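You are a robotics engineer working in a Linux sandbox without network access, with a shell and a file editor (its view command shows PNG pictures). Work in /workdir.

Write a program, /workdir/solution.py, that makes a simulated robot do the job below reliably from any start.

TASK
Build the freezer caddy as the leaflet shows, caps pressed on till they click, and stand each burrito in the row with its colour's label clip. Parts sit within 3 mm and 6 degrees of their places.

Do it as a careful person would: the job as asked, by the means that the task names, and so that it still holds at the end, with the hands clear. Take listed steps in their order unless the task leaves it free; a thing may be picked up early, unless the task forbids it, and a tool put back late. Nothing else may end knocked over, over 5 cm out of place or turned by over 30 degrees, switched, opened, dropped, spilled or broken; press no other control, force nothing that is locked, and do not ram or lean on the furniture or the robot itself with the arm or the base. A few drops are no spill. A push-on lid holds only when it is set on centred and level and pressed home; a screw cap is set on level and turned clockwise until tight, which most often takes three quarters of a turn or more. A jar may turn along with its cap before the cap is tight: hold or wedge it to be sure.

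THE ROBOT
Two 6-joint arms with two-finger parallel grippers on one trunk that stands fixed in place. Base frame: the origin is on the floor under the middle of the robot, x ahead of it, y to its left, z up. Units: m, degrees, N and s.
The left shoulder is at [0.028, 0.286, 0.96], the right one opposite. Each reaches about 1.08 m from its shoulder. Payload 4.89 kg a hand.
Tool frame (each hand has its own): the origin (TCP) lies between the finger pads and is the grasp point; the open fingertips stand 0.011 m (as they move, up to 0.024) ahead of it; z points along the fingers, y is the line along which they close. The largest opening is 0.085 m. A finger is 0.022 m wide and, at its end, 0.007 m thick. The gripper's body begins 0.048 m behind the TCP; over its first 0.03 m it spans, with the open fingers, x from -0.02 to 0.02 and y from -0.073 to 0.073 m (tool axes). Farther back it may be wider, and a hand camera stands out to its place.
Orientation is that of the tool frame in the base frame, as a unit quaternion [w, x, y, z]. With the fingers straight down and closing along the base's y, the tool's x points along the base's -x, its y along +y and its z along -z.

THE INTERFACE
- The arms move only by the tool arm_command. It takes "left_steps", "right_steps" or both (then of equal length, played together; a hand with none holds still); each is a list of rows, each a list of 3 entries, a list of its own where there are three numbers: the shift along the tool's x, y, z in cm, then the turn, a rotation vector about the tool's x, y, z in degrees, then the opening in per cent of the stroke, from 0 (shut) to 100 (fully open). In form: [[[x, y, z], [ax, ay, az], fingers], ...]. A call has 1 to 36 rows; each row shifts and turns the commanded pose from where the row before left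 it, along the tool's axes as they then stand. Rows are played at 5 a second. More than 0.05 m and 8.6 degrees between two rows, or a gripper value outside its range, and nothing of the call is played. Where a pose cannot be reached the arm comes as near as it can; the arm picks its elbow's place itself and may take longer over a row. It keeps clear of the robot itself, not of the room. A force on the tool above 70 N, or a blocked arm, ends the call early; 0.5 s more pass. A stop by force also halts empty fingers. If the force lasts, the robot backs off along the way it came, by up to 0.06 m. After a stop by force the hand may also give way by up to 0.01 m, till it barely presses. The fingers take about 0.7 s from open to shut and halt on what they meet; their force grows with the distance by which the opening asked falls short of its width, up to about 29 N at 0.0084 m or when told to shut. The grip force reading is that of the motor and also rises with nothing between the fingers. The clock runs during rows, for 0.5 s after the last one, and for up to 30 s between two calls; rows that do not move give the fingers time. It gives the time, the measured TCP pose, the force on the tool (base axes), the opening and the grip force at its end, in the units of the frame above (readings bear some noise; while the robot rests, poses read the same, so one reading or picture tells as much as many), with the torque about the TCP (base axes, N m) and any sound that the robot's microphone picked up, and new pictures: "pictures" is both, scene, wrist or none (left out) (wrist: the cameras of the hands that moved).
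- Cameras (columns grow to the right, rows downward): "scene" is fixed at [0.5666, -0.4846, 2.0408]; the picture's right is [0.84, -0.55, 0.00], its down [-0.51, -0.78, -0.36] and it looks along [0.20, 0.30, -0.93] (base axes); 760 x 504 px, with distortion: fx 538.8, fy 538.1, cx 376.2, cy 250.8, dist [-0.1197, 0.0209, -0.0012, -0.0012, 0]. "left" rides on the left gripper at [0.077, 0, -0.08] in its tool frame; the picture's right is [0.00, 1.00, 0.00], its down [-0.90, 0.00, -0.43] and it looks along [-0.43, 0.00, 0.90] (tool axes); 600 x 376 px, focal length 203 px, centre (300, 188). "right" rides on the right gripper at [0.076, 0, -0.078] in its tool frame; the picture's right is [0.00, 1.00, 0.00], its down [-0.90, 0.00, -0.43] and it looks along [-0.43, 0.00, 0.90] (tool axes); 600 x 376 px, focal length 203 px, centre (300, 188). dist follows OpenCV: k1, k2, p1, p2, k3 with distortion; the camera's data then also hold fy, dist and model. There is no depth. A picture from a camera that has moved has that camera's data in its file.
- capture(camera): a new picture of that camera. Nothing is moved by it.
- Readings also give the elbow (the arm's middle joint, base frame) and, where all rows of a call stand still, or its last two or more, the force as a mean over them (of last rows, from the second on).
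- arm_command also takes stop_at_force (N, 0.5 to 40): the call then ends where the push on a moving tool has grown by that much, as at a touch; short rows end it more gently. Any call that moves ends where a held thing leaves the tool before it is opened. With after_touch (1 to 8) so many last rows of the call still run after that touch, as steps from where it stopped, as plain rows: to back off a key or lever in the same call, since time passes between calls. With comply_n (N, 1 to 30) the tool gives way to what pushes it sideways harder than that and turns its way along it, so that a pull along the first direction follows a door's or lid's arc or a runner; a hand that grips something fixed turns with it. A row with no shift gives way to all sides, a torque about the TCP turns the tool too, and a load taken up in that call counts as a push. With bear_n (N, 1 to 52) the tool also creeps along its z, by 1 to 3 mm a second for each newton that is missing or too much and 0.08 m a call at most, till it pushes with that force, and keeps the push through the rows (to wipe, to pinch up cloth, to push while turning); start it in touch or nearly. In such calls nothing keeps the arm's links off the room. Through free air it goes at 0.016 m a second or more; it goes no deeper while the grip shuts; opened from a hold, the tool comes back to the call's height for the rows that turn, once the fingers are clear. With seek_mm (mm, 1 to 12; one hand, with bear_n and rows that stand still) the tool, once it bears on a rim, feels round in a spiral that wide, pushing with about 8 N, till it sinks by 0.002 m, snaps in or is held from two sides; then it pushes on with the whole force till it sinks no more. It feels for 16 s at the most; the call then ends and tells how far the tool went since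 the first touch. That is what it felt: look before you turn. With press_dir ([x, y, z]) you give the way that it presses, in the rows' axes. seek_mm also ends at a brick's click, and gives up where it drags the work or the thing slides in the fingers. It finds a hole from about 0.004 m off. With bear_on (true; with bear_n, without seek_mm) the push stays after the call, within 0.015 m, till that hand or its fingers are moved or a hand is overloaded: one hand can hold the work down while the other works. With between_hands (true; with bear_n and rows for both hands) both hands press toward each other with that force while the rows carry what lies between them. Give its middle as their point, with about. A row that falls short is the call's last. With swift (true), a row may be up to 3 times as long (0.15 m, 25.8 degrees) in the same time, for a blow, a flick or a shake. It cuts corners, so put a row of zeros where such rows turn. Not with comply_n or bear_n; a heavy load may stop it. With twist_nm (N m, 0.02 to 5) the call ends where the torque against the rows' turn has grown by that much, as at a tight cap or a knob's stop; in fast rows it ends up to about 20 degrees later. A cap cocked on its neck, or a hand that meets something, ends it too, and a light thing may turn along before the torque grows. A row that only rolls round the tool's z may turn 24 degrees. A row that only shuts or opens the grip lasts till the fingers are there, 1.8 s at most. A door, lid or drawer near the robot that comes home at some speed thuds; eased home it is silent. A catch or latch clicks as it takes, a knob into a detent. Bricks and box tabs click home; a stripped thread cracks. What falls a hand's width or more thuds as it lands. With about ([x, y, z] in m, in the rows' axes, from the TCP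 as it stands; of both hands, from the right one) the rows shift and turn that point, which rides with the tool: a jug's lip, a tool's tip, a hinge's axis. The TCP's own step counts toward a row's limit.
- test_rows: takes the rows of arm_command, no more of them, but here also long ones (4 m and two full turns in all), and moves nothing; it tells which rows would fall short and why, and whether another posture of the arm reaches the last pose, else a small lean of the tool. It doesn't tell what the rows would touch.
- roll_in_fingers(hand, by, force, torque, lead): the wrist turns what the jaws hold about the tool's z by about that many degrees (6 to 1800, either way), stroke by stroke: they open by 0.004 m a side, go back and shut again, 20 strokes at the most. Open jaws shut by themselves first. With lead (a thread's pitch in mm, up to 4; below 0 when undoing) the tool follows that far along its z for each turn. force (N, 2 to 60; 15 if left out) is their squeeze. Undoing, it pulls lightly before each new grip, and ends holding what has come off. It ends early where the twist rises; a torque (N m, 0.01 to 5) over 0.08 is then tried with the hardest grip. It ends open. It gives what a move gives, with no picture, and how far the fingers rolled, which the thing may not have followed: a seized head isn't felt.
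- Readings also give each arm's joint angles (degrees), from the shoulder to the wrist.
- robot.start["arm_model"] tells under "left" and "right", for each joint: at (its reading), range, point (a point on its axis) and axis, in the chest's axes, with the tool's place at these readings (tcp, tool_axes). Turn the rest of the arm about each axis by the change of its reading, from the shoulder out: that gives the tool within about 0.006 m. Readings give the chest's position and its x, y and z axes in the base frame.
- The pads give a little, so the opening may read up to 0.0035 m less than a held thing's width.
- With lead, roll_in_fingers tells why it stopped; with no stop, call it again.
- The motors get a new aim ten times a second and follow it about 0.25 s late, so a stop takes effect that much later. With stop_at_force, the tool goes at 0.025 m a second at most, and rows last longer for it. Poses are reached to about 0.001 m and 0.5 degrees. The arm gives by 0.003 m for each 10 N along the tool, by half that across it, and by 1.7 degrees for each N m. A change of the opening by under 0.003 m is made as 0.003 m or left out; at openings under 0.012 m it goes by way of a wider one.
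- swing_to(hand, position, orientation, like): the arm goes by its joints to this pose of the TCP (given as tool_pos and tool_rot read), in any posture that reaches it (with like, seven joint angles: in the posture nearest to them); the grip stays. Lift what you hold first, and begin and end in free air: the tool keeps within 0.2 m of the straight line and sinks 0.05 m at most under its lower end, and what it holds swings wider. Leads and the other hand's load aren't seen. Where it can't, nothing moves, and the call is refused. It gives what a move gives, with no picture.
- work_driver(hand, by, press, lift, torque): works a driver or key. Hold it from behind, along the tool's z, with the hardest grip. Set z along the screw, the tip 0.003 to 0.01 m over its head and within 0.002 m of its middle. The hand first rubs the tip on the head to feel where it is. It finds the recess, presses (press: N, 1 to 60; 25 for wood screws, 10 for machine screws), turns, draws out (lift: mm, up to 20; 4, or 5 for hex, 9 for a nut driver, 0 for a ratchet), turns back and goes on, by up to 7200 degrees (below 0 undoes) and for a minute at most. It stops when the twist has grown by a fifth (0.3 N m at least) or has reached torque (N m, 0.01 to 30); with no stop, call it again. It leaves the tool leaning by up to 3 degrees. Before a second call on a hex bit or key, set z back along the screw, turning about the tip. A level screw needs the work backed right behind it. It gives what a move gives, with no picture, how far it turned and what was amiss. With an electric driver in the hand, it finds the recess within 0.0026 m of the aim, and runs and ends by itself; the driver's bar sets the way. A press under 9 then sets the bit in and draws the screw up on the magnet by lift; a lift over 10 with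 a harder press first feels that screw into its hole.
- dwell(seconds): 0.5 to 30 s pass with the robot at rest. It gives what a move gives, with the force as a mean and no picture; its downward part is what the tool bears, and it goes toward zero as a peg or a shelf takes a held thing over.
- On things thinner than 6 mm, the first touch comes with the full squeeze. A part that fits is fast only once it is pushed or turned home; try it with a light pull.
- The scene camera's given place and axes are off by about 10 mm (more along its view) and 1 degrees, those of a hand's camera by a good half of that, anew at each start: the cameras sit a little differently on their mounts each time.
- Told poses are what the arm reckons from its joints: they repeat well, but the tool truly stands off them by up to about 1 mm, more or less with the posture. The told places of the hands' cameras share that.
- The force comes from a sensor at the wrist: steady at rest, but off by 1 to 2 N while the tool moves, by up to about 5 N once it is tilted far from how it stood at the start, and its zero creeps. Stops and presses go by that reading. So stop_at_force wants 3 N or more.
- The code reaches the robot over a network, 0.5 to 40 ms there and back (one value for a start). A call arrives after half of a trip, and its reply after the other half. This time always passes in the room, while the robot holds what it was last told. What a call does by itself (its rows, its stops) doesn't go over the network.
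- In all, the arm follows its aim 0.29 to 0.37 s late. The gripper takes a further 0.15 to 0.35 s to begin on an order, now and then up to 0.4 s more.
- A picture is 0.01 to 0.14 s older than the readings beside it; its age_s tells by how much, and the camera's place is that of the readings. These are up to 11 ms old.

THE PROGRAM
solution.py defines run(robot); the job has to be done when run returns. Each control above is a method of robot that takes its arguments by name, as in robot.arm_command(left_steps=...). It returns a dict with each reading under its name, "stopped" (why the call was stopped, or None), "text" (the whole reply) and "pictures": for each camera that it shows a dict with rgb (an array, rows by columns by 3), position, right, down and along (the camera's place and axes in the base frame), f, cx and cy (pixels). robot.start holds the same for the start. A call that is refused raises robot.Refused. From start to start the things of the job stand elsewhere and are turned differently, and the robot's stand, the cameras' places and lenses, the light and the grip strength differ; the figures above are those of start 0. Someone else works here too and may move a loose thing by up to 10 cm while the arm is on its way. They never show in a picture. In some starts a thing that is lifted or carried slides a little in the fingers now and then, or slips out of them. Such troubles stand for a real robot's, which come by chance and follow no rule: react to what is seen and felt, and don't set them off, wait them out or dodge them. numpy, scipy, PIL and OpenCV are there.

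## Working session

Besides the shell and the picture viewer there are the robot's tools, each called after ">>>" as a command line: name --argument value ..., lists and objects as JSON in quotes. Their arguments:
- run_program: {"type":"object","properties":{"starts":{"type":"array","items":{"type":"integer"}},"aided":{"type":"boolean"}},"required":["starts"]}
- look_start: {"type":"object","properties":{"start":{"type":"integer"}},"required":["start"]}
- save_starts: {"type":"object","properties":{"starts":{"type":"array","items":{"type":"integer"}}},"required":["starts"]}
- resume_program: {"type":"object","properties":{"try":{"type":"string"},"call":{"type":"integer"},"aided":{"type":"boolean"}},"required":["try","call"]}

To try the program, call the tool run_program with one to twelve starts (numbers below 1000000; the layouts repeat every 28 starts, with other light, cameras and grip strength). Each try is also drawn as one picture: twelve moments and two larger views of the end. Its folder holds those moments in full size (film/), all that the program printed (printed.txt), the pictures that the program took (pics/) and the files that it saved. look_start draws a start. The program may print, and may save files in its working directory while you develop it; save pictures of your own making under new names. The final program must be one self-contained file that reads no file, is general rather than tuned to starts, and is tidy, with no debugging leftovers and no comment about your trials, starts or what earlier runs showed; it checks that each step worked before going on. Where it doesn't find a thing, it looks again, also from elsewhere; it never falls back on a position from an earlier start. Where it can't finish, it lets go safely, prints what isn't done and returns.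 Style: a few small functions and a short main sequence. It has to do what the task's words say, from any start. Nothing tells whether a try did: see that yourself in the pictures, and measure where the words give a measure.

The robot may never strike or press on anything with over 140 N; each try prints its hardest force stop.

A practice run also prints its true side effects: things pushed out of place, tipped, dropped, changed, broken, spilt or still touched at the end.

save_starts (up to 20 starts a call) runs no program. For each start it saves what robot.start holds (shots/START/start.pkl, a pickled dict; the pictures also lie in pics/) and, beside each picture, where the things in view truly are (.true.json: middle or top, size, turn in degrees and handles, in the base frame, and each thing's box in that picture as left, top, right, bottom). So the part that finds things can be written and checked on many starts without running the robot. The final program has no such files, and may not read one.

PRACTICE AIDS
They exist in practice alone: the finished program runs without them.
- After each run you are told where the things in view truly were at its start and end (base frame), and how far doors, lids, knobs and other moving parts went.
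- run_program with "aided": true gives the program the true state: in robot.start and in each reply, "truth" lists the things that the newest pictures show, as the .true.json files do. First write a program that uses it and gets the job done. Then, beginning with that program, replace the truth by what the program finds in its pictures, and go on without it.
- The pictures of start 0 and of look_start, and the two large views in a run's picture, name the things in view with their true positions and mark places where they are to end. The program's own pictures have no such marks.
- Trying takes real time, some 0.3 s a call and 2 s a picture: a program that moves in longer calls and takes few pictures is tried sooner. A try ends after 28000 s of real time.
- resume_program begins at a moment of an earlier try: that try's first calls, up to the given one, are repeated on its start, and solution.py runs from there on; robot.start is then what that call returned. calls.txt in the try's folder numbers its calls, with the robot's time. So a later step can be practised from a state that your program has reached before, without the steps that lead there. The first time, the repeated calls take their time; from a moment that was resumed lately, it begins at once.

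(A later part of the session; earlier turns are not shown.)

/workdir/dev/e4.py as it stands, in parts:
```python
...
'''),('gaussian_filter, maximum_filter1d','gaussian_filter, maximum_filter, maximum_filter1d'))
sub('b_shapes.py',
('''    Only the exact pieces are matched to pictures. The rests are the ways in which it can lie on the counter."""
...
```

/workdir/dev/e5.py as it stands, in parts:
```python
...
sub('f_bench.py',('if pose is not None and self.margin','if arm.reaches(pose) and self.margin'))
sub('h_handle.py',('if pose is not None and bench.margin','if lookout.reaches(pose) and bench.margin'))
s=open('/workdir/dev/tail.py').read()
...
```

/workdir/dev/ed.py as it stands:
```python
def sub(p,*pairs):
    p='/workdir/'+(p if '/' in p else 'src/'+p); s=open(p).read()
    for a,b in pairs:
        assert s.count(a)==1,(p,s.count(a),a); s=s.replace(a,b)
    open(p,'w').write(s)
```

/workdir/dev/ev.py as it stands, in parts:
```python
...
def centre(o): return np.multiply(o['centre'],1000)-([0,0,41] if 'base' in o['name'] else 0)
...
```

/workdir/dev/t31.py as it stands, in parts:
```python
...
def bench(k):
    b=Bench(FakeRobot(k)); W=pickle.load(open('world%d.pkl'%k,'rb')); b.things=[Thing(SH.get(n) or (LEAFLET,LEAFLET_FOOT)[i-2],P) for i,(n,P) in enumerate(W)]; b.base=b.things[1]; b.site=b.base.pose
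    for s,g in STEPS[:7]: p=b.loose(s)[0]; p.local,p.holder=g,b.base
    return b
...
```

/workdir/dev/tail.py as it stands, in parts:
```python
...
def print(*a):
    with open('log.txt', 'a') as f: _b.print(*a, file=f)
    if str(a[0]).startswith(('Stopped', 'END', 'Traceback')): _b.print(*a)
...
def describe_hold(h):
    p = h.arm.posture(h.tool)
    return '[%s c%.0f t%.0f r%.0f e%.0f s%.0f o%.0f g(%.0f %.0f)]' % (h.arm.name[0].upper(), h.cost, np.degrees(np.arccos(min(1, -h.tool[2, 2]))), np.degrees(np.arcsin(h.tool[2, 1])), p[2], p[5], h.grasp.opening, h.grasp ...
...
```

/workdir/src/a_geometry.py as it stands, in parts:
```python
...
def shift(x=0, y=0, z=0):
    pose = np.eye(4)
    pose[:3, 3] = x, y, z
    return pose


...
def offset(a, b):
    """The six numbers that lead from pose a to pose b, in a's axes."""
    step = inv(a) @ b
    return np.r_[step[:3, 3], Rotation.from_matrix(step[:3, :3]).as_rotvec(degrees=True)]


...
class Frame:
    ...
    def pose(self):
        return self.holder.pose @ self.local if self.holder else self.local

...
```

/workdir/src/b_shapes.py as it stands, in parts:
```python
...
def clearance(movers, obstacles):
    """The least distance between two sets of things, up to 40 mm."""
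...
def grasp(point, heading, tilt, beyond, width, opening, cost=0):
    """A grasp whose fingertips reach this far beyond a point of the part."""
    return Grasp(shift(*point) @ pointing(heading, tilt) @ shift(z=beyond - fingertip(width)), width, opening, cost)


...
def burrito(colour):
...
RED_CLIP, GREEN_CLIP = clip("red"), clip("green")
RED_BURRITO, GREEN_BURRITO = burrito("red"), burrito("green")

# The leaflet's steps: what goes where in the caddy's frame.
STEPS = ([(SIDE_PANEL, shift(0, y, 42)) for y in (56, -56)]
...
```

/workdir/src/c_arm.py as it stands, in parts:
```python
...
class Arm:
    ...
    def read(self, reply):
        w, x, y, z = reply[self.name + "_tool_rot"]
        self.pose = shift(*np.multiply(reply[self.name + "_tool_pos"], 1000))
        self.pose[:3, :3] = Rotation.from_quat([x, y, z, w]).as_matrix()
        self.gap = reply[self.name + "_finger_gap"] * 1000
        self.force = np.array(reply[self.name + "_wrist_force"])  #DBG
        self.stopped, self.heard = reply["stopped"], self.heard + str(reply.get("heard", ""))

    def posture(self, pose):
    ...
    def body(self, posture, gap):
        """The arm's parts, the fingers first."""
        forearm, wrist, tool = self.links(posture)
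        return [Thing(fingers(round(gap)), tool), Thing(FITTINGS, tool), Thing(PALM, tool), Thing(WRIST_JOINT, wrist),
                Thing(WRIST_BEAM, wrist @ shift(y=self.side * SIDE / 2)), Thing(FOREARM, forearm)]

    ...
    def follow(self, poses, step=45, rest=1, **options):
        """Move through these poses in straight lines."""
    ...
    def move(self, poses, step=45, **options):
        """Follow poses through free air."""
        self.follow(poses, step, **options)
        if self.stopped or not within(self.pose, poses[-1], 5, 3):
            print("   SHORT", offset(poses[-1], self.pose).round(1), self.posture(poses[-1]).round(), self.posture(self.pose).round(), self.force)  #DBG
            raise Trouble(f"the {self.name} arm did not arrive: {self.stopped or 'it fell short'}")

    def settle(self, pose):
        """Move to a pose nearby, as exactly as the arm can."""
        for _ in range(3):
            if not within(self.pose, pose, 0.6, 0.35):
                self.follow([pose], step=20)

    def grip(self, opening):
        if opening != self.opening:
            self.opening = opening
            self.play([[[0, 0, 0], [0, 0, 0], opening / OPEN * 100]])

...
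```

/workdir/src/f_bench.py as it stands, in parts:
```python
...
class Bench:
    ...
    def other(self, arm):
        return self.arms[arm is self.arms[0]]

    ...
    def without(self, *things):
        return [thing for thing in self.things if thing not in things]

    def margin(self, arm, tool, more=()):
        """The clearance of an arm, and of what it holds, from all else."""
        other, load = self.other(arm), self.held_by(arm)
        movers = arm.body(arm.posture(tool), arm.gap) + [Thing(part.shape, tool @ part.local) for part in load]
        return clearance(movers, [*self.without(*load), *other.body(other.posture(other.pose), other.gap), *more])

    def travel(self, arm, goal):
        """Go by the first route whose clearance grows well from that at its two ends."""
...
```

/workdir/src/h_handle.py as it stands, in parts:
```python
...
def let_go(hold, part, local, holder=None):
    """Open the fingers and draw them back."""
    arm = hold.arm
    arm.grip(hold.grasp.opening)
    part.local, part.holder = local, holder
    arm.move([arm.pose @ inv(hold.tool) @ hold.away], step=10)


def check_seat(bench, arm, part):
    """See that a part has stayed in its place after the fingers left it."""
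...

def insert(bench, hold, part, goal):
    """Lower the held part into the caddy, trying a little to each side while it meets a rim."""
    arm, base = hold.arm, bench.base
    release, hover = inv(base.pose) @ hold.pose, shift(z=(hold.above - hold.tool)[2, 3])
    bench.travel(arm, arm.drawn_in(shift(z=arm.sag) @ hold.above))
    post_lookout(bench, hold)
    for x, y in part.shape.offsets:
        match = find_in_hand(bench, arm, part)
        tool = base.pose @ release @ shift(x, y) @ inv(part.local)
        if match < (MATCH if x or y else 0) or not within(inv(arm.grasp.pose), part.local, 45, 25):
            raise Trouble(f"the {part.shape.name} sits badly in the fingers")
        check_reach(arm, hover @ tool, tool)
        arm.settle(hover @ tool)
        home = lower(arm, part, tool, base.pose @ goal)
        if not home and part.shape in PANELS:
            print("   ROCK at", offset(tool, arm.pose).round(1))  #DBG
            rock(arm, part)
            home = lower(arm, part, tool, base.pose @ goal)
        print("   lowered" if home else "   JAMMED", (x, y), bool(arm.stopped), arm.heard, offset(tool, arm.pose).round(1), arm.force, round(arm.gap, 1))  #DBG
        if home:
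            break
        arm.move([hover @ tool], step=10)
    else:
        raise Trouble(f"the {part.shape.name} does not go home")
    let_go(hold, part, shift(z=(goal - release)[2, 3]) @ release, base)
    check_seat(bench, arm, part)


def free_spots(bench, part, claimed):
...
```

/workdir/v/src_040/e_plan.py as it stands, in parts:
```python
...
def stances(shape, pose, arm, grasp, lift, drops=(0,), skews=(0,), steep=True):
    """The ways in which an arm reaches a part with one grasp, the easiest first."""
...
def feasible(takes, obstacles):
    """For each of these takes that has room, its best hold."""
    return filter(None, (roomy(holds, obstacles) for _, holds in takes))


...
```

View /workdir/start0/pics/000_scene.png

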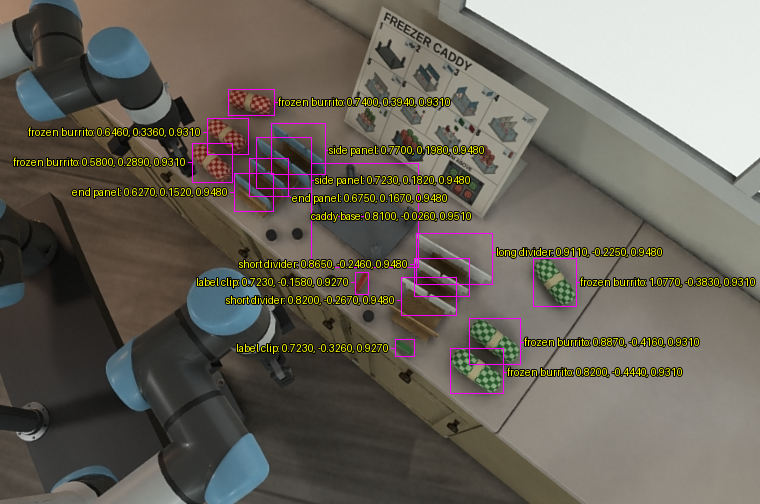

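```bash
cd /workdir && cat src/d_vision.py
```

```text
# ---------------------------------------------------------------- seeing

CELL, GRID, GRID_CORNER = 3, (440, 190), shift(-660, -225)  # the cells in which the counter is searched


def every(*tests):
    return np.clip(np.min(tests, axis=0), 0, 1)


def excess(image):
    """How much brighter each pixel is than its surroundings."""
    return image - np.maximum(cv2.medianBlur(np.clip(image * 100, 0, 255).astype("u1"), 121) / np.float32(100), 0.85)


def band(light, r, b):
    """The likeness to the paper band round a burrito."""
    return every((-b - 0.06) / 0.07, (0.14 - abs(r)) / 0.06, (light - 0.55) / 0.2)


# Colours are told by a pixel's lightness and by how much more red and blue than green it holds.
LIKENESS = {
    "grey": lambda light, r, b: every((b - r) / 0.14, (0.42 - b + r) / 0.1, (1 - light) / 0.15),
    "black": lambda light, r, b: every((0.75 - light) / 0.3, (0.25 - abs(b)) / 0.1, (0.25 - abs(r)) / 0.1),
    "dull": lambda light, r, b: every((0.95 - light) / 0.3, (0.25 - abs(b)) / 0.1, (0.25 - abs(r)) / 0.1),
    "blue": lambda light, r, b: every((b - r - 0.2) / 0.2, b / 0.1),
    "white": lambda light, r, b: every(excess(light + b - r) / 0.3, (0.35 - abs(b - r)) / 0.1, (b + 0.15) / 0.1),
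    "paper": lambda light, r, b: every((light - 0.3) / 0.3),
    "pale": lambda light, r, b: every((light - 0.35) / 0.2, (0.35 - abs(b - r)) / 0.1, b / 0.1 + 2, r / 0.1 + 1.5),
    "wood": lambda light, r, b: every((-b - 0.08) / 0.12, r / 0.1, (0.55 - r) / 0.1),
    "red": lambda light, r, b: every((r - 0.1) / 0.15, (b + r / 4 + 0.15) / 0.1) + band(light, r, b),
    "green": lambda light, r, b: every((-r - 0.08) / 0.12, (-b - 0.03) / 0.1) + band(light, r, b),
}
ALIKE = {"black": "grey"}
AT_EDGES = {"white": "pale", "black": "dull"}  # allows for shade and gloss
CONTRAST = {
    "grey": lambda light, r, b: -2 * light,
    "black": lambda light, r, b: -light - np.clip(r - b, 0, 0.5),
    "blue": lambda light, r, b: 2 * (b - r),
    "white": lambda light, r, b: 2 * (light + np.minimum(b - r, 0.75 - 2 * (b - r))),
    "paper": lambda light, r, b: -8 * r,
    "wood": lambda light, r, b: 2 * (r - b),
    "red": lambda light, r, b: 2 * np.minimum(r, 0.5),
    "green": lambda light, r, b: 2 * np.minimum(-r / np.minimum(0.3 + light, 1), 0.4),
    "green checks": lambda light, r, b: 0.6 * np.tanh(np.minimum(-b, 0.45 - 2 * r) / 0.2),
}


def sample(image, pixels):
    pixels = pixels.astype("f4")
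    return cv2.remap(image, pixels[..., 0], pixels[..., 1], cv2.INTER_LINEAR, borderMode=cv2.BORDER_REPLICATE)


class View(Frame):
    """A picture from a hand camera; its pose is that of the tool."""

    def __init__(self, arm, picture, robot_parts):
        super().__init__(arm.pose)
        self.mount = arm.mount
        self.focal, self.centre = picture["f"], np.array([picture["cx"], picture["cy"]]) - 0.5
        self.robot_parts = robot_parts + [Thing(fingers(round(arm.gap)), STILL, self)]
        rgb = picture["rgb"].astype("f4")
        self.size = np.array(rgb.shape[1::-1])
        if arm.cast is None:
            arm.cast = np.median(rgb[60:200, 150:450], axis=(0, 1))
        light = rgb @ np.float32([0.299, 0.587, 0.114])
        self.light = light / np.percentile(light[:200], 70)
        red, green, blue = cv2.split(cv2.GaussianBlur(rgb, (0, 0), 0.7) / arm.cast)
        level = (red + green + blue) / 3 + 0.03
        self.redness, self.blueness = (red - green) / level, (blue - green) / level
        self.sharpness = level / cv2.GaussianBlur(level, (0, 0), 2.5)

    @lru_cache(40)
    def likeness(self, colour):
        """From 0 to 1 for each pixel; the counter's own colour is the neutral one."""
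        return np.minimum(LIKENESS[colour](self.light, self.redness, self.blueness), 1)

    @lru_cache(40)
    def channel(self, colour):
        """A picture in which things of this colour stand out brightly."""
        return CONTRAST[colour](self.light, self.redness * self.sharpness, self.blueness * self.sharpness)

    @property
    def camera(self):
        return self.pose @ self.mount.local

    def project(self, pose, points):
        seen = placed(inv(self.camera) @ pose, points)
        return seen[..., :2] / np.maximum(seen[..., 2:], 5) * self.focal + self.centre

    def cover(self, things):
        """The pixels that these things cover."""
        mask = np.zeros(self.light.shape, "u1")
        for thing in things:
            for piece in thing.shape.pieces:
                if placed(inv(self.camera) @ thing.pose, piece)[:, 2].min() > 0:
                    cv2.fillConvexPoly(mask, cv2.convexHull(self.project(thing.pose, piece).round().astype("i4")), 1)
        return mask

    def unexplained(self, colour, known):
        """The pixels at which no known thing could show this colour."""
        same = [thing for thing in known if thing.shape.colour in (colour, "paper", ALIKE.get(colour))]
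        return 1 - cv2.dilate(self.cover(same + self.robot_parts), np.ones((7, 7)))

    def clues(self, colour, known):
        """The likeness to a colour. White lies in the shade within the caddy, where anything pale counts for it."""
        if colour != "white":
            return self.likeness(colour)
        walls = [thing for thing in known if thing.shape.colour in ("grey", "blue")]
        caddy = cv2.erode(self.cover(walls), np.ones((5, 5)))
        return np.maximum(self.likeness(colour), caddy * every(self.likeness("pale"), (self.light - 0.55) / 0.15))

    def depths(self, thing, pixels):
        """How far along the view each piece of a thing lies at these pixels."""
        camera = inv(thing.pose) @ self.camera
        rays = np.c_[(pixels - self.centre) / self.focal, np.ones(len(pixels))]
        return thing.shape.entry(camera[:3, 3], rays @ camera[:3, :3].T)

    def outline(self, thing, others):
        """Points of a thing that show on its outline, and the outline's normals in the picture."""
        points, normals, owners = [np.zeros((0, 3))], [np.zeros((0, 2))], [np.zeros(0, int)]
        to_camera = inv(self.camera) @ thing.pose
        for index, piece in enumerate(thing.shape.exact):
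            if placed(to_camera, piece)[:, 2].min() < 15:
                continue
            pixels = self.project(thing.pose, piece)
            hull = cv2.convexHull(pixels.astype("f4"), returnPoints=False)[:, 0]
            hull = np.r_[hull, hull[0]]
            sides = np.diff(pixels[hull], axis=0)
            run = np.r_[0, np.cumsum(norm(sides, axis=1))]
            place = np.interp(np.arange(1, run[-1], max(2.5, run[-1] / 160)), run, np.arange(len(run)))
            side, share = place.astype(int), place[:, None] % 1
            points.append(piece[hull[side]] * (1 - share) + piece[hull[side + 1]] * share)
            normals.append(sides[side, ::-1] * [1, -1] / np.diff(run)[side, None])
            owners.append(np.full(len(side), index))
        points, normals, owners = np.vstack(points), np.vstack(normals), np.concatenate(owners)
        pixels, depth = self.project(thing.pose, points), placed(to_camera, points)[:, 2]
        own = self.depths(thing, pixels + 2 * normals)
        own[np.arange(len(own)), owners] = np.inf
        shown = np.isinf(own.min(1)) & (abs(pixels - self.size / 2) < self.size / 2 - 6).all(1)
        for other in others + self.robot_parts:
            if other is not thing and shown.any():
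                behind = np.inf if other.shape.colour == thing.shape.colour else depth[shown] - 1
                inner, outer = (self.depths(other, (pixels + out * normals)[shown]).min(1) for out in (-2, 2.5))
                shown[shown] = (inner >= depth[shown] - 1) & (outer >= behind)
        return points[shown], normals[shown]

    def edges(self, thing, others, reach):
        """Outline points and normals, where the picture shows their edge, and whether it does."""
        points, normals = self.outline(thing, others)
        pixels = self.project(thing.pose, points)
        if not len(points):
            return points, normals, pixels, np.zeros(0, bool)
        grain = np.clip(0.8 * self.focal / placed(inv(self.camera) @ thing.pose, points)[:, 2:], 1, 2.5)
        normals, along = normals * grain, np.arange(-reach - 1, reach + 1.1, 0.25)
        lines = pixels[:, None] + along[:, None] * normals[:, None]
        colour = thing.shape.colour
        image = self.channel("green checks" if thing.shape is GREEN_BURRITO else colour)
        profile = sum(sample(image, lines + (aside * normals[:, ::-1] * [1, -1])[:, None]) for aside in (-1, 0, 1)) / 3
        fall = profile[:, :-6] - profile[:, 6:]
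        if colour == "white":
            fall = np.maximum(fall, -fall / 2)
        best = fall[:, 1:-1].argmax(1) + 1
        before, peak, after = (fall[np.arange(len(best)), best + i] for i in (-1, 0, 1))
        place = along[best + 3] + np.clip((after - before) / np.maximum(2 * peak - before - after, 1e-6) / 8, -.2, .2)
        seen = pixels + place[:, None] * normals
        like = sample(self.likeness(AT_EDGES.get(colour, colour)), (seen - 1.5 * normals)[None])[0]
        return points, normals / grain ** 2, seen, (peak > 0.12) & (peak >= np.maximum(before, after)) & (like > 0.25)


def trust(normals, seen):
    """The weights of edge points. Those on one line err together, so a long edge counts little more than a short."""
    normals = normals / norm(normals, axis=1, keepdims=True)
    in_line = (normals @ normals.T > 0.95) & (abs(normals @ seen.T - (normals * seen).sum(1)[:, None]) < 3)
    return 1 / (0.25 + 0.12 * in_line.sum(1))


def fit(sights, others, loose, reaches=(5, 3, 2, 1.5)):
    """Adjust the loose frames until the things' outlines lie on the pictures' edges.

    loose maps each frame to how far its six numbers may be off.
    Returns for each frame the share of the outline that matches, of it and of what it carries."""
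    start = [frame.local for frame in loose]
    spread = np.concatenate(list(loose.values()))
    steps = np.diag(spread)[spread > 0]
    state = np.zeros(len(steps))

    def misses(state):
        for frame, local, amounts in zip(loose, start, (state @ steps).reshape(-1, 6)):
            frame.local = turned(local, nudge(amounts))
        return np.concatenate([((view.project(thing.pose, points) - seen) * normals).sum(1)
                               for view, thing, points, normals, seen, _ in edges])

    sights = list(sights)
    for reach in reaches:
        edges = [(view, thing, *view.edges(thing, others, reach)) for view, thing in sights]
        found = np.concatenate([edge[-1] for edge in edges])
        weights = np.concatenate([trust(normals, view.project(thing.pose, points))
                                  for view, thing, points, normals, *_ in edges])
        miss = misses(state)
        slopes = np.column_stack([misses(state + 0.01 * axis) - miss for axis in np.eye(len(state))]) / 0.01
        change = np.zeros(len(state))
        for _ in range(8):
            weighted = slopes.T * weights * found / (1 + ((miss + slopes @ change) * 3 / reach) ** 2)
            change = -np.linalg.solve(weighted @ slopes + np.eye(len(state)), weighted @ miss + state)
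        state += change
        miss = misses(state)
    good = weights * found * (abs(miss) < 1.2)
    owners = np.array([thing if thing in loose else thing.holder for _, thing, points, *_ in edges for _ in points])
    return {frame: good[owners == frame].sum() / max(weights[owners == frame].sum(), 12) for frame in loose}


def occupancy(views, colour, known, corner, levels):
    """How well the views agree that each cell of a grid has this colour, where no known thing explains it."""
    votes = np.zeros((levels, *GRID[::-1], 2), "f4")
    for view in views:
        like = view.clues(colour, known)
        weight = np.maximum(like, 1 - view.cover(known)) * view.unexplained(colour, known)
        ballot = cv2.merge([like * weight, weight])
        lens = np.array([[view.focal, 0, view.centre[0]], [0, view.focal, view.centre[1]], [0, 0, 1]])
        to_picture = lens @ (inv(view.camera) @ corner)[:3] * [CELL, CELL, CELL, 1]
        for level, layer in enumerate(votes):
            plane = np.c_[to_picture[:, :2], to_picture[:, 2:] @ [level, 1]]
            layer += cv2.warpPerspective(ballot, plane, GRID, flags=cv2.INTER_LINEAR | cv2.WARP_INVERSE_MAP)
    return (votes[..., 0] / (votes[..., 1] + 0.2)) ** 2


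def probes(shape, rest, lowest=-np.inf, highest=np.inf):
    """Points in and beside a shape, with weights that count for and against it."""
    corners = placed(rest, shape.corners)
    low, high = corners.min(0) - 10, corners.max(0) + 10
    low[2], high[2] = max(low[2], lowest), min(high[2], highest)
    points = np.random.default_rng(0).uniform(low, high, (9000, 3))
    distance = shape.distance(placed(inv(rest), points))
    inside, around = points[distance < 0][:200], points[(distance > 4) & (distance < 10)][:200]
    return np.r_[inside, around], np.r_[np.full(len(inside), 1 / len(inside)), np.full(len(around), -0.6 / len(around))]


def guesses(views, shape, known, site):
    """For each way in which a shape can rest, where on the counter it fits the colours best."""
    corner = site @ GRID_CORNER
    volume = occupancy(views, shape.colour, known, corner, 23)
    for rest in shape.rests[:2]:
        points, weights = probes(shape, rest, 0, 66)
        inside = points[weights > 0]
        layer = volume[(inside[:12, 2] / CELL).astype(int)].mean(0)
        blur = inside[:, :2].std(0).min() / CELL + 0.3
        promise = cv2.GaussianBlur(layer, (0, 0), blur) - cv2.GaussianBlur(layer, (0, 0), 3 * blur)
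        rows, columns = np.unravel_index(np.argsort(-promise, axis=None)[:1200], promise.shape)
        found = []
        for yaw in np.arange(-90, 90, 250 / shape.radius):
            x, y, z = (placed(turn(z=yaw), points) / CELL).round().astype(int).T
            cells = (z * GRID[1] + y + rows[:, None]) * GRID[0] + x + columns[:, None]
            scores = volume.take(cells, mode="clip") @ weights
            found.append((scores.max(), columns[scores.argmax()], rows[scores.argmax()], yaw))
        _, column, row, yaw = max(found)
        yield corner @ shift(column * CELL, row * CELL) @ turn(z=yaw) @ rest


def evidence(view, colour, known):
    """For each pixel, how much it speaks for a further thing of this colour, and the depth of what is known there."""
    like = view.clues(colour, known)
    unlike = (1 - like) * (1 - 0.75 * view.likeness(AT_EDGES.get(colour, colour)))
    worth = np.pad((like * view.unexplained(colour, known) - unlike)[1:-1, 1:-1], 1)
    pixels = np.dstack(np.meshgrid(*(np.arange(1.5, size, 4) for size in view.size)))
    depth = np.hstack([view.depths(thing, pixels.reshape(-1, 2)) for thing in known + view.robot_parts]).min(1)
    return cv2.merge([worth, cv2.resize(np.minimum(depth, 2000).reshape(len(pixels), -1).astype("f4"), view.size)])


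def coverage(views, shape, known):
    """A function that tells for many poses near a spot how much of its colour a shape would account for."""
    points, weights = probes(shape, STILL)
    points, faces = points[weights > 0][:100], 1 / np.ptp(shape.corners, axis=0)

    def covered(view, picture, poses, spot):
        seen = inv(view.camera) @ poses
        inner = points @ seen[:, :3, :3].transpose(0, 2, 1) + seen[:, None, :3, 3]
        worth, depth = cv2.split(sample(picture, view.project(STILL, placed(view.camera, inner))))
        rays = (seen[:, None, :3, 3] @ seen[:, :3, :3])[:, 0]
        area = abs(rays) @ faces / np.maximum(norm(rays, axis=1), 100) ** 3 * norm(spot - view.camera[:3, 3]) ** 2
        return area * (worth * (inner[..., 2] < depth + 6)).mean(1)

    pictures = {view: evidence(view, shape.colour, known) for view in views}
    return lambda poses, spot: sum(covered(view, picture, poses, spot) for view, picture in pictures.items())


def climb(score, spot, spread, random):
    """The best pose near a spot that ever finer random trials arrive at."""
    best = np.r_[spot, 0, 0, 0]
    for size in [1.5, *np.geomspace(0.6, 0.03, 14)]:
        tries = best + random.normal(size=(400 if size > 1 else 100, 6)) * size * np.repeat([spread, 1], 3)
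        poses = np.tile(STILL, (len(tries), 1, 1))
        poses[:, :3, :3], poses[:, :3, 3] = Rotation.from_rotvec(tries[:, 3:]).as_matrix(), tries[:, :3]
        best = tries[score(poses, spot).argmax()]
    return shift(*best[:3]) @ turn(*np.degrees(best[3:]))


def tumbles(views, shape, known, site):
    """Poses of any kind in which a shape fits the colours well, round each place where its colour gathers."""
    corner, random = site @ GRID_CORNER, np.random.default_rng(len(views))
    promise = gaussian_filter(occupancy(views, shape.colour, known, corner, 55).T, min(shape.radius / 12, 4))
    peaks = np.argwhere((promise == maximum_filter(promise, 13)) & (promise > promise.max() / 4))
    score = coverage(views, shape, known)
    for cell in sorted(peaks, key=lambda cell: -promise[tuple(cell)])[:4]:
        spot = placed(corner, cell * CELL)
        poses = np.array([climb(score, spot, shape.radius / 5 + 3, random) for _ in range(7)])
        yield from poses[np.argsort(-score(poses, spot))[:5]]
```

```bash
cd /workdir && cat src/f_bench.py src/g_survey.py; cat dev/tail.py; cat build.py
```

```text
# ---------------------------------------------------------------- the bench

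class Bench:
    """The two arms and what is known of the things on the counter."""

    def __init__(self, robot):
        self.robot, self.arms = robot, [Arm(robot, "left"), Arm(robot, "right")]
        self.things = [Thing(TOP, shift(z=COUNTER))]
        self.site = shift(800, 0, COUNTER) @ turn(z=-90)  # the middle of the work, with y toward the wall
        self.base = None

    def other(self, arm):
        return self.arms[arm is self.arms[0]]

    def held_by(self, holder):
        return [thing for thing in self.things if thing.holder is holder]

    def loose(self, shape):
        return [thing for thing in self.held_by(None) if thing.is_a(shape)]

    def loose_parts(self):
        return [thing for thing in self.held_by(None) if isinstance(thing.shape, Part)]

    def loads(self):
        return [thing for thing in self.things if thing.holder in self.arms]

    def built(self):
        """The rigid parts that are in the caddy."""
        return [part for part in self.held_by(self.base) if part.shape.rounding < 10]

    def filled(self, goal):
        return any(part.holder and norm((part.local - goal)[:3, 3]) < 20 for part in self.held_by(self.base))

    def missing(self):
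        return [(shape, goal) for shape, goal in STEPS if not self.filled(goal)]

    def free_slots(self, places=SLOTS):
        """Where a panel could stand in a rack."""
        slots = [rack.pose @ shift(0, y, 38) for rack in self.loose(RACK) for y in places]
        return [slot for slot in slots if all(norm((thing.pose - slot)[:3, 3]) > 20 for thing in self.things)]

    def without(self, *things):
        return [thing for thing in self.things if thing not in things]

    def margin(self, arm, tool, more=()):
        """The clearance of an arm, and of what it holds, from all else."""
        other, load = self.other(arm), self.held_by(arm)
        movers = arm.body(arm.posture(tool), arm.gap) + [Thing(part.shape, tool @ part.local) for part in load]
        return clearance(movers, [*self.without(*load), *other.body(other.posture(other.pose), other.gap), *more])

    def travel(self, arm, goal):
        """Go by the first route whose clearance grows well from that at its two ends."""
        if within(arm.pose, goal, 2, 1):
            return
        ends = [(pose[:3, 3], self.margin(arm, pose)) for pose in (arm.pose, goal)]
        for care in (0.6, 0.4, 0.2):
            def free(pose):
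                wanted = [min(margin, care * margin) - 1 + care * norm(pose[:3, 3] - end) / 2.4 for end, margin in ends]
                return self.margin(arm, pose) >= min(40 * care, *wanted)
            for poses in self.routes(arm, goal, free):
                if all(map(free, poses)):
                    return arm.move(poses)
        raise Trouble(f"no free way for the {arm.name} arm")

    def routes(self, arm, goal, free):
        """Routes to try. A load is kept low over the counter where that can be done."""
        if self.held_by(arm):
            for track in self.tracks(arm.pose[:2, 3], goal[:2, 3], self.held_by(arm)[0].shape):
                yield from arm.skim(track, goal, free)
        start, end = arm.posture(arm.pose), arm.posture(goal)
        yield arm.arc([start, end])
        for height, middle in (1070, []), (1150, []), (1250, []), (1250, [arm.posture(arm.home)]):
            yield arm.arc([start, arm.raised(start, height), *middle, arm.raised(end, height), end])

    def tracks(self, start, end, load):
        """Ways over the counter, straight or by the caddy's corners; first those where a fall would do least harm."""
        def cost(track):
            points = np.vstack([np.linspace(a, b, int(norm(b - a) / 5) + 1) for a, b in zip(track, track[1:])])
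            x, y, _ = placed(inv(self.base.pose), np.c_[points, points[:, 0] * 0]).T
            over, behind = (abs(x) < 90) & (abs(y) < 62), (abs(x) < 120) & (y > 62)
            return len(points) + 3 * over.sum() * (load.radius < 40) + behind.sum()
        corners = [placed(self.base.pose, np.array([125 * x, 90 * y, 0]))[:2] for x, y in CORNERS]
        detours = [[], *zip(corners), *product(corners, corners)]
        return sorted(([start, *detour, end] for detour in detours), key=cost)[:2] + [[start, end]]

    def stand_by(self, arm):
        """Move an arm out of the way; with a load it stays over the counter."""
        waiting = arm.looking(placed(self.site, np.array([-arm.side * 420, -100, 0])), DOWN, 350)
        self.travel(arm, waiting if self.held_by(arm) else arm.home)

    def look(self, arm):
        other = self.other(arm)
        return View(arm, self.robot.capture(camera=arm.name)["pictures"][arm.name],
                    other.body(other.posture(other.pose), other.gap))

    def tour(self, arm, stops, centre=(0, 0, 0)):
        """Take pictures. A stop is a place (outward, back and up from centre), a side, a tilt and a distance."""
        self.stand_by(self.other(arm))
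        views = []
        for x, y, z, side, tilt, distance in stops:
            pose = arm.looking(placed(self.site, np.add([-arm.side * x, y, z], centre)),
                               self.site @ pointing(90 - arm.side * side, tilt), distance)
            if arm.reaches(pose) and self.margin(arm, pose) > 25:
                self.travel(arm, pose)
                views.append(self.look(arm))
        return views


# ---------------------------------------------------------------- finding things

FIRST_LOOKS = [(100, 0, 0, 0, 25, 430), (200, 0, 0, 30, 15, 450), (0, -80, 0, 15, 10, 450)]
AROUND_BASE = [(0, 0, 30, 0, 10, 270), (0, 0, 30, 80, 15, 280), (0, 0, 30, -60, 20, 280), (0, 0, 30, 45, 55, 280)]
OVER_COUNTER = [(200, -60, 0, 0, 5, 380), (420, 20, 0, 0, 15, 400), (260, 110, 0, 0, 25, 360)]
CLOSE_UP = [(0, 0, 0, 0, 15, 210), (0, 0, 0, 80, 35, 210), (0, 0, 0, -50, 35, 210)]
MATCH, TRACE = 0.35, 0.2  # the shares of its outline that a thing must show to be located, and to be there at all


def refit(views, thing, others, reaches=(6, 4, 3, 2)):
    """Fit a thing that lies about or is held; returns how well it matches."""
    spin = max(160 / thing.shape.radius, 3.5)
    lying = [4, 4, 3, spin, spin, spin] if thing.askew else [5, 5, 0, 0, 0, spin]
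    play = [4, 0.5, 4, 1, 4, 0.5] if thing.holder else lying
    others = others + [Thing(RACK_LOAD, STILL, thing)] * thing.is_a(RACK)
    return fit(product(views, [thing]), others, {thing: play}, reaches)[thing]


def calibrate(base, arm, views):
    """Fit the bare base together with the place of the arm's camera."""
    loose = {base: [10, 10, 2, 0, 0, 4], arm.mount: [6, 6, 10, 1, 1, 1]}
    fit(product(views, [base]), [], loose, (14, 14, 12, 8, 5, 3))
    sights = [(view, thing) for view in views for thing in (base, view.robot_parts[-1])]
    return fit(sights, [], loose, (5, 3, 2, 1.5, 1.5))[base]


def find_base(bench):
    """Find the base and the leaflet, and calibrate the cameras on the way. Returns the pictures."""
    views = {arm: [] for arm in bench.arms}
    for stop in FIRST_LOOKS:
        for arm in bench.arms:
            views[arm] += bench.tour(arm, [stop])
        seen = sum(views.values(), [])
        base = Thing(BASE, next(guesses(seen, BASE, [], bench.site)))
        if refit(seen, base, [], (12, 8, 5)) > 0.1:
            break
    bench.base, bench.site = base, base.pose
    leaflet = Thing(LEAFLET, bench.site @ shift(0, 171) @ turn(x=-30))
    bench.things += [base, leaflet, Thing(LEAFLET_FOOT, turn(x=30), leaflet)]
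    for arm in reversed(bench.arms):
        views[arm] += bench.tour(arm, AROUND_BASE)
        match = calibrate(base, arm, views[arm])
        print("cal", arm.name, round(match, 2), offset(arm.told_mount, arm.mount.local).round(1), offset(bench.site, bench.base.pose).round(1))  #DBG
        if match < MATCH:
            raise Trouble("the caddy's base was not found")
    return [view for arm in bench.arms for view in views[arm][:-1]]


def right_way_up(views, part):
    """The pose of a part, turned so that its marks are where the pictures show them, and in doubt upright."""
    shape = part.shape

    def marked(view, pose):
        eye = (inv(pose) @ view.camera)[:3, 3]
        pale, *beside = sample(view.channel(shape.colour), view.project(pose, shape.marks)).T
        contrast = np.clip(np.min(beside, axis=0) - pale, -0.1, 0.5).mean() - 0.04
        return contrast * max(eye @ shape.face / norm(eye) - 0.3, 0) * (200 / norm(eye)) ** 2

    def support(pose):
        return pose[2, 2] / 10 + sum(marked(view, pose @ twin) for view, twin in product(views, HALF_TURN))

    return max(part.pose, part.pose @ turn(y=180), key=support)


def levelled(thing):
    """The nearest pose in which a thing would rest on the counter."""
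    choices = [(thing.pose @ twin @ inv(rest), rest) for twin, rest in product(thing.shape.twins, thing.shape.rests)]
    floor, rest = max(choices, key=lambda choice: choice[0][2, 2])
    return shift(*thing.pose[:2, 3], COUNTER) @ turn(z=np.degrees(np.arctan2(floor[1, 0], floor[0, 0]))) @ rest


def candidates(bench, views, shape, earlier):
    """Poses worth trying for a shape: by its colour, level where it seemed askew, and in or on the racks."""
    poses = [*guesses(views, shape, bench.things, bench.site), *(levelled(thing) for thing in earlier if thing.askew)]
    if shape is RACK:
        return [poses[0] @ shift(y=y) for y in range(-24, 41, 8)]
    if shape in PANELS:
        return poses + bench.free_slots()
    return poses + [shift(z=8) @ pose for pose in poses if clearance([Thing(shape, pose)], bench.loose(RACK)) < 6]


def possible(bench, thing):
    """Whether a thing would neither hang in the air nor reach into another."""
    solid = [other for other in bench.things if not thing.is_a(RACK) and not other.is_a(RACK)]
    buried = any(other.shape.distance((inv(other.pose) @ thing.pose)[None, :3, 3]) < 0 for other in solid)
    return bool(thing.holder) or not buried and clearance([thing], solid) > -6 and clearance([thing], bench.things) < 12


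def search(bench, views, shape, anyhow, doubted):
    """Look for one more thing of this shape. After trouble it may lie anyhow, or have fallen into its place."""
    earlier = [thing for thing in doubted if thing.is_a(shape)]
    poses = candidates(bench, views, shape, earlier) + [thing.pose for thing in earlier]
    things = [Thing(shape, pose) for pose in poses]
    matches = {thing: refit(views, thing, bench.things) - thing.askew / 10 for thing in things}
    if anyhow and shape is not RACK:
        for thing in (Thing(shape, pose) for pose in tumbles(views, shape, bench.things, bench.site)):
            matches[thing] = refit(views, thing, bench.things, (12, 8, 6, 4, 3, 2)) - 0.1
        for part in (Thing(shape, goal, bench.base) for kind, goal in bench.missing() if kind is shape):
            matches[part] = fit(product(views, [part]), bench.things, {part: [1, 1, 0.5, 1, 1, 1]})[part]
    best = max(matches, key=lambda thing: matches[thing] * possible(bench, thing))
    if matches[best] > (TRACE if shape is RACK else MATCH) and possible(bench, best):
        if shape is not RACK and len(shape.marks) and (anyhow or best.pose[2, 2] < 0.5) and not best.holder:
            best.local = right_way_up(views, best)
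        bench.things.append(best)
    print("  found" if best in bench.things else "  NOT found", "again" * anyhow, shape.name, np.sort(list(matches.values()))[::-1][:4], "askew" * int(best.askew), describe(bench, best))  #DBG


def update(bench, views, anyhow=False, doubted=()):
    """Check what is known against the pictures and search them for what is missing; returns what is newly found."""
    movable = [thing for thing in bench.held_by(None) if any(map(thing.is_a, SEARCH_ORDER))]
    doubted = [*doubted, *(thing for thing in movable if refit(views, thing, bench.things) < MATCH + 0.1)]
    for thing in doubted: print("  doubted", thing.shape.name, describe(bench, thing))  #DBG
    bench.things = bench.without(*doubted)
    known = len(bench.things)
    for shape in dict.fromkeys(SEARCH_ORDER):
        for _ in range(SEARCH_ORDER.count(shape) - sum(thing.is_a(shape) for thing in bench.things)):
            search(bench, views, shape, anyhow, doubted)
    return bench.things[known:]


def reconsider(bench, views, thing, match, starts, play):
    """Fit a thing afresh from each start. It is moved, and that is told, only if it then matches clearly better."""
    sights = list(product(views, [thing] + bench.built() * (thing is bench.base)))
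    results = [(match + 0.08, thing.local)]
    for thing.local in starts:
        results.append((fit(sights, bench.things, {thing: play}, (12, 8, 5, 3, 2, 1.5))[thing], thing.local))
    best, thing.local = max(results, key=lambda result: result[0])
    return best > match + 0.08


def relocate(bench, views):
    """Find the caddy again, in case it has been moved."""
    base = bench.base
    match = fit(product(views, [base, *bench.built()]), bench.things, {base: [1.5, 1.5, 0.7, 0, 0, 0.7]})[base]
    guess = next(guesses(views, BASE, bench.without(base, *bench.held_by(base)), bench.site))
    reconsider(bench, views, base, match, [base.local, guess], [6, 6, 0, 0, 0, 3])
    print("  caddy", round(match, 2), offset(base.local, guess).round(1), offset(bench.site, base.pose).round(1))  #DBG


def look_round(bench, stops, side=0, centre=(0, 0, 0)):
    """Pictures from both hands, taken from a little to the side if asked."""
    stops = [(x, y, z, heading + side, tilt, distance) for x, y, z, heading, tilt, distance in stops]
    return [view for arm in bench.arms for view in bench.tour(arm, stops, centre)]


def survey(bench):
    """Find all things at the outset. A rack with no panel in its last place has a plate there."""
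    update(bench, find_base(bench) + look_round(bench, OVER_COUNTER))
    for rack in bench.loose(RACK):
        last = rack.pose @ shift(0, SLOTS[-1], 38)
        if not any(within(last, thing.pose, 30, 180) for thing in bench.things if thing.shape in PANELS):
            rack.shape = RACK_WITH_PLATE


# ---- development helpers
import pickle as _pickle, time as _time, traceback as _tb, io as _io
np.set_printoptions(suppress=True, linewidth=200, precision=2)
import builtins as _b
def print(*a):
    with open('log.txt', 'a') as f: _b.print(*a, file=f)
    if str(a[0]).startswith(('Stopped', 'END', 'Traceback')): _b.print(*a)
class _Rec:
    def __init__(s, robot): s.r, s.n, s.start, s.Refused, s.truth, s.t = robot, 0, robot.start, robot.Refused, {}, 0; s.note(robot.start)
    longest = last = 0
    def note(s, r):
        s.longest, s.last = max(s.longest, _time.process_time() - s.last), _time.process_time()
        s.t = r.get('time_s', s.t)
        for p in (r.get('pictures') or {}).values(): p['n'] = s.n
        if r.get('truth') is not None: s.truth = r['truth']
        if r.get('heard') and r['heard'] != 'snap': print('   HEARD', r['heard'], 'call', s.n)
        if r.get('stopped') and 'as much as was asked' not in r['stopped']: print('   STOPPED', r['stopped'], 'call', s.n)
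        odd = [l for l in r.get('text', '').split('\n') if l and 'joints allow' not in l and not l.startswith(('left_', 'right_', 'chest', 'time', 'heard', 'stopped', 'picture'))]
        if odd and 'time_s' in r and s.n: print('   TEXT', odd, s.n)
        return r
    def arm_command(s, **k):
        s.n += 1
        if _D.get('now') and _D['now'][0] == _D.get('phase'):
            key = [a for a in k if a.endswith('_steps')][0]; rows = k[key]
            if rows[0][2] == 0 and len(rows) > 2:
                cut = min(int(_D['now'][1]), len(rows) - 2) if _D['now'][1] > 1 else max(int(_D['now'][1] * (len(rows) - 2 if _D['phase'] != 'lower' else 8)), 0); gap = (_B[0].arms[key[0] == 'r'].gap + 9) / .85
                tail = (rows[cut:cut + 3] + [[[0, 0, 0], [0, 0, 0], 0]] * 6)[:6]
                k = {key: rows[:cut][:30] + [[a, b, gap] for a, b, _ in tail]}
                r = s.note(s.r.arm_command(**k)); s.n += 1
                print('INJECT', _D.pop('now'), 'row', cut, 'of', len(rows), 'at', (inv(_B[0].site) @ np.r_[np.multiply(r[key[:-5] + 'tool_pos'], 1000), 1])[:3].round(), '@%d' % s.n)
                r = s.note(s.r.arm_command(**{key: [[[0, 0, 0], [0, 0, 0], 0]] * 6})); r['stopped'] = 'the held thing left the tool'
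                return r
        return s.note(s.r.arm_command(**k))
    def capture(s, **k): s.n += 1; return s.note(s.r.capture(**k))
    def dwell(s, **k): s.n += 1; return s.note(s.r.dwell(**k))
def describe(bench, t):
    P = inv(bench.site) @ t.pose
    up = int(np.argmax(abs(P[2, :3]))); ax = 0 if up == 2 or 'burr' not in t.shape.name else 2
    return '@%d t%d (%.0f %.0f %.0f up%s%s yaw %.0f) %s' % (_R.n, _R.t, *P[:3, 3], '+-'[int(P[2, up] < 0)], 'xyz'[up], np.degrees(np.arctan2(P[1, ax], P[0, ax])), truth_error(bench, t))
def describe_hold(h):
    p = h.arm.posture(h.tool)
    return '[%s c%.0f t%.0f r%.0f e%.0f s%.0f o%.0f g(%.0f %.0f)]' % (h.arm.name[0].upper(), h.cost, np.degrees(np.arccos(min(1, -h.tool[2, 2]))), np.degrees(np.arcsin(h.tool[2, 1])), p[2], p[5], h.grasp.opening, h.grasp.pose[0, 3], h.grasp.pose[2, 3])
def truth_error(bench, t):
    c = [o for o in _R.truth if o['name'].split()[-1] == t.shape.name.split()[-1]]
    if not c: return ''
    o = min(c, key=lambda o: norm(np.multiply(o['centre'], 1000) - t.pose[:3, 3]))
    return 'TRUE%s tilt %s' % (((np.multiply(o['centre'], 1000) - t.pose[:3, 3]) @ bench.site[:3, :3]).round(1), o.get('tilt'))
class _P(_pickle.Pickler):
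    def persistent_id(s, o):
        if isinstance(o, type) and o.__name__ in ('Thing', 'Frame', 'View', 'Arm', 'Bench', 'Grasp', 'Hold'): return ('global', o.__name__)
        if isinstance(o, Shape):
            n = [k for k, v in globals().items() if v is o]
            return ('global', n[0]) if n else ('fingers', [g for g in range(-2, 90) if fingers(g) is o][0])
        if isinstance(o, _Rec): return ('none',)
        if isinstance(o, np.ndarray) and o.size > 20000: return ('none',)
_vi = View.__init__
def _vinit(self, arm, picture, *a):
    _vi(self, arm, picture, *a); self.n, self.arm = picture['n'], arm
    if _B[0] is not None:
        with open('state.pkl', 'ab') as f: _B[0].truth = _R.truth; _P(f).dump((self.n, self, _B[0]))
View.__init__ = _vinit
_B = [None]; _bi = Bench.__init__
def _binit(self, robot): _bi(self, robot); _B[0] = self
Bench.__init__ = _binit
_D = {}
def _phased(f, name):
    def g(*a, **k):
        old = _D.get('phase'); _D['phase'] = name if name != 'carry' or a[0].held_by(a[1]) else None
        try: return f(*a, **k)
        finally: _D['phase'] = old
    return g
Bench.travel, take, lower = _phased(Bench.travel, 'carry'), _phased(take, 'lift'), _phased(lower, 'lower')
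_install = install
def install(bench, shape, goal):
    i = [g is goal for _, g in STEPS].index(True)
    if i > _CFG.get('last', 99): return
    rng = np.random.default_rng([_R.seed, i, _CFG.get('seed', 0)]); _D.pop('now', None)
    if i in _CFG.get('drops', {}): _D['now'] = _CFG['drops'][i]
    elif _CFG.get('early'): _D['now'] = ('carry', int(rng.integers(2, 10))) if rng.random() < _CFG['p'] else None
    elif rng.random() < _CFG.get('p', 0): _D['now'] = (str(rng.choice(['carry', 'lower', 'lift'], p=[.8, .1, .1])), round(rng.random(), 2))
    try: _install(bench, shape, goal)
    except Trouble as t:
        print('FAILED', i, shape.name, t, '@%d' % _R.n); _D['fails'] = _D.get('fails', 0) + 1
        if not _CFG.get('p') or _D['fails'] > 1 or bench.loads(): raise
def _resume(robot):
    import base64
    class U(_pickle.Unpickler):
        def persistent_load(s, p): return None if p[0] == 'none' else fingers(p[1]) if p[0] == 'fingers' else globals()[p[1]]
    b = _B[0] = U(_io.BytesIO(base64.b64decode(_CFG['state']))).load()[2]; b.robot = robot
    for a in b.arms: a.robot = robot; a.pressed = []; a.read(robot.start)
    max(b.loose(RACK), key=lambda r: (inv(b.site) @ r.pose)[0, 3]).shape = RACK_WITH_PLATE
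    try:
        if _CFG.get('recover'): recover(b, 0)
        for shape, goal in STEPS: install(b, shape, goal)
    except Trouble as t: print('Stopped', t)
    withdraw(b)
_run = _resume if 'state' in _CFG else run
def run(robot):
    global _R
    _R = _Rec(robot); _R.n = _CFG.get('n', 0); _R.seed = int(abs(robot.start['left_tool_pos'][0] * 1e4 + robot.start['right_tool_pos'][1] * 1e7)); t0 = _time.process_time()
    try: _run(_R)
    except Exception: print(_tb.format_exc())
    print('END calls', _R.n, 'time', _R.t, 'cpu', round(_time.process_time() - t0), 'MB', __import__('resource').getrusage(0).ru_maxrss // 1000, 'longest', round(_R.longest))
import glob,sys,pickle,base64
s=''.join(open(f).read() for f in sorted(glob.glob('/workdir/src/*.py')))
if 'final' in sys.argv: s=''.join(l for l in s.splitlines(True) if '#DBG' not in l)
else:
    cfg=eval('dict(%s)'%','.join(sys.argv[1:]))
    if 'run' in cfg:
        sys.path.insert(0,'/workdir/dev'); import st
        f=open(st.rundir(cfg['run'])+'/state.pkl','rb')
        while True:
            a=f.tell(); n=st.U(f).load()[0]
            if n==cfg['n']: b=f.tell(); f.seek(a); cfg['state']=base64.b64encode(f.read(b-a)); break
    s+='\n_CFG = %r\n'%cfg+open('/workdir/dev/tail.py').read()
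    if cfg.get('p'): s=s.replace('[0, 35, -30, 15, 50, -15, 0]','[0, 35, -30, 15]')
open('/workdir/solution.py','w').write(s); compile(s,'s','exec'); print(len(s.splitlines()),'lines')
```

```bash
cd /workdir && cp -r src v/src_045 && cat dev/ed.py && python - <<'EOF'
import sys; sys.path.insert(0,'/workdir/dev')
from ed import sub
sub('b_shapes.py',
('''RED_BURRITO, GREEN_BURRITO = burrito("red"), burrito("green")
''','''RED_BURRITO, GREEN_BURRITO = burrito("red"), burrito("green")
BY_TOP = [grasp((0, 0, z), 0, tilt, 10, 42, 52, z) for z in (34, 40) for tilt in (0, 15, 25, 35, 45)]  # of a burrito
'''))
sub('h_handle.py',
('''def insert(bench, hold, part, goal):''','''def centre(bench, arm, part, goal):
    """Take a burrito that stands off the middle of its cell by its top, and set it down in the middle."""
    base, lookout = bench.base, bench.other(arm)
    for _ in range(3):
        error = base.pose[:3, :2] @ (part.local - goal)[:2, 3]
        print("   off centre", (part.local - goal)[:2, 3].round(1), truth_off(bench, part, goal))  #DBG
        takes = ((grip, stances(part.shape, shift(*error) @ base.pose @ goal, arm, grip, 3)) for grip in BY_TOP)
        obstacles = bench.without(part) + lookout.body(lookout.posture(lookout.pose), lookout.gap)
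        hold = norm(error) > 1.5 and min(feasible(takes, obstacles), key=lambda hold: hold.cost, default=None)
        if not hold:
            return
        print("CENTRE", describe_hold(hold), round(bench.margin(arm, hold.away)), round(clearance(arm.body(arm.posture(hold.tool), 52), obstacles[-6:])))  #DBG
        arm.grip(hold.grasp.opening)
        bench.travel(arm, hold.away)
        try:
            arm.move([hold.tool], step=4, stop_at_force=6)
            arm.settle(hold.tool)
            arm.grip(0)
            print("   gripped", round(arm.gap, 1), offset(hold.tool, arm.pose).round(1), arm.force)  #DBG
            arm.follow([shift(*step) @ arm.pose for step in ([0, 0, 3], [0, 0, 3] - error, -error)], step=1.5, rest=3)
            print("   moved", offset(shift(*-error) @ hold.tool, arm.pose).round(1), arm.force)  #DBG
        finally:
            let_go(hold, part, goal, base)
        check_seat(bench, arm, part)


def insert(bench, hold, part, goal):'''),
('''    let_go(hold, part, shift(z=(goal - release)[2, 3]) @ release, base)
    check_seat(bench, arm, part)
''','''    let_go(hold, part, shift(z=(goal - release)[2, 3]) @ release, base)
    check_seat(bench, arm, part)
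    centre(bench, arm, part, goal)
'''))
t=open('/workdir/dev/tail.py').read()
t=t.replace("class _P(", '''def truth_off(bench, t, goal):
    b = [o for o in _R.truth if o['name'] == 'caddy base']; c = [o for o in _R.truth if 'burrito' in o['name']]
    if not b or not c or 'burrito' not in t.shape.name: return ''
    inv_ = [((np.subtract(o['centre'], b[0]['centre']) * 1000) @ bench.base.pose[:3, :3])[:2] for o in c]
    return 'TRUE%s' % (min((p - goal[:2, 3] for p in inv_), key=norm).round(1))
class _P(''',1)
open('/workdir/dev/tail.py','w').write(t)
EOF
grep -n "inspect\|^red burrito\|^green clip" runs/040_start157/log.txt | sed -n '28,40p' | cut -c1-120; sed -n 330,342p runs/040_start157/calls.txt
```

```text
def sub(p,*pairs):
    p='/workdir/'+(p if '/' in p else 'src/'+p); s=open(p).read()
    for a,b in pairs:
        assert s.count(a)==1,(p,s.count(a),a); s=s.replace(a,b)
    open(p,'w').write(s)
134:red burrito @338 t838 (-388 -126 21 up+y yaw 177)  [L c26 t53 r-0 e119 s46 o52 g(-6 36)] [L c15 t37 r0 e75 s39 o52 g
139:   inspect @350 0.86 0.65 [ 0.8  0.3  0.   0.   0.  -0.3] [ 1.8 -0.2 -0.6 -0.  -0.  -0. ] 
141:   inspect @359 0.83 0.84 [-0.6  0.2  0.4  0.   0.   0.1] [-0.4 -0.8  0.2  0.6  0.6  0. ] 
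142:red burrito @360 t902 (-369 88 21 up+y yaw -170)  [L c23 t45 r0 e56 s-53 o52 g(-7 42)] [L c27 t45 r0 e99 s-10 o52 g(
147:   inspect @374 0.82 0.76 [ 0.4 -0.4 -0.5  0.   0.   0. ] [ 0.3 -0.  -0.6  0.1  0.2  0. ] 
149:   inspect @383 0.75 0.85 [0.1 0.2 0.2 0.  0.  0.1] [-0.2  1.8 -0.   0.8  0.4  0. ] 
150:red burrito @384 t962 (-389 -51 21 up+y yaw -178)  [L c26 t53 r-0 e112 s56 o52 g(-6 36)] [L c15 t37 r0 e100 s-31 o52
155:   inspect @398 0.81 0.75 [-0.1 -0.1 -0.1  0.   0.   0.3] [-0.6 -0.1 -1.   0.   0.1 -0. ] 
157:   inspect @407 0.78 0.86 [ 0.7 -0.2  0.2  0.   0.  -0.2] [ 1.4  0.2 -0.1  0.7  0.2 -0. ] 
163:   inspect @423 0.8 0.6 [ 0.2  0.5 -0.8  0.   0.   0.3] [-1.2  0.1 -1.3 -0.  -0.   0. ] 
165:   inspect @432 0.79 0.72 [-0.4 -0.3 -0.4  0.   0.  -0.1] [ 2.9 -2.8  0.2 -0.7  3.   0.1] 
171:   inspect @446 0.77 0.83 [ 0.3 -0.8  0.9  0.   0.  -0.2] [ 0.7 -0.1 -1.5 -0.  -0.1  0. ] 
173:   inspect @455 0.79 0.72 [-0.5  0.1 -0.1  0.   0.   0. ] [-0.4 -0.4  0.3  0.3 -0.5 -0. ] 
330 826.1 s capture
331 828.6 s arm_command
332 829.7 s arm_command
333 830.7 s arm_command
334 835.1 s arm_command
335 836.4 s arm_command
336 838.4 s arm_command
337 838.4 s capture
338 838.4 s capture
339 850.9 s arm_command
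340 858.8 s arm_command
341 864.4 s arm_command
342 865.8 s arm_command
```

```bash
cd /workdir && python build.py "run='040_start157'" n=338
```

```text
1829 lines
```

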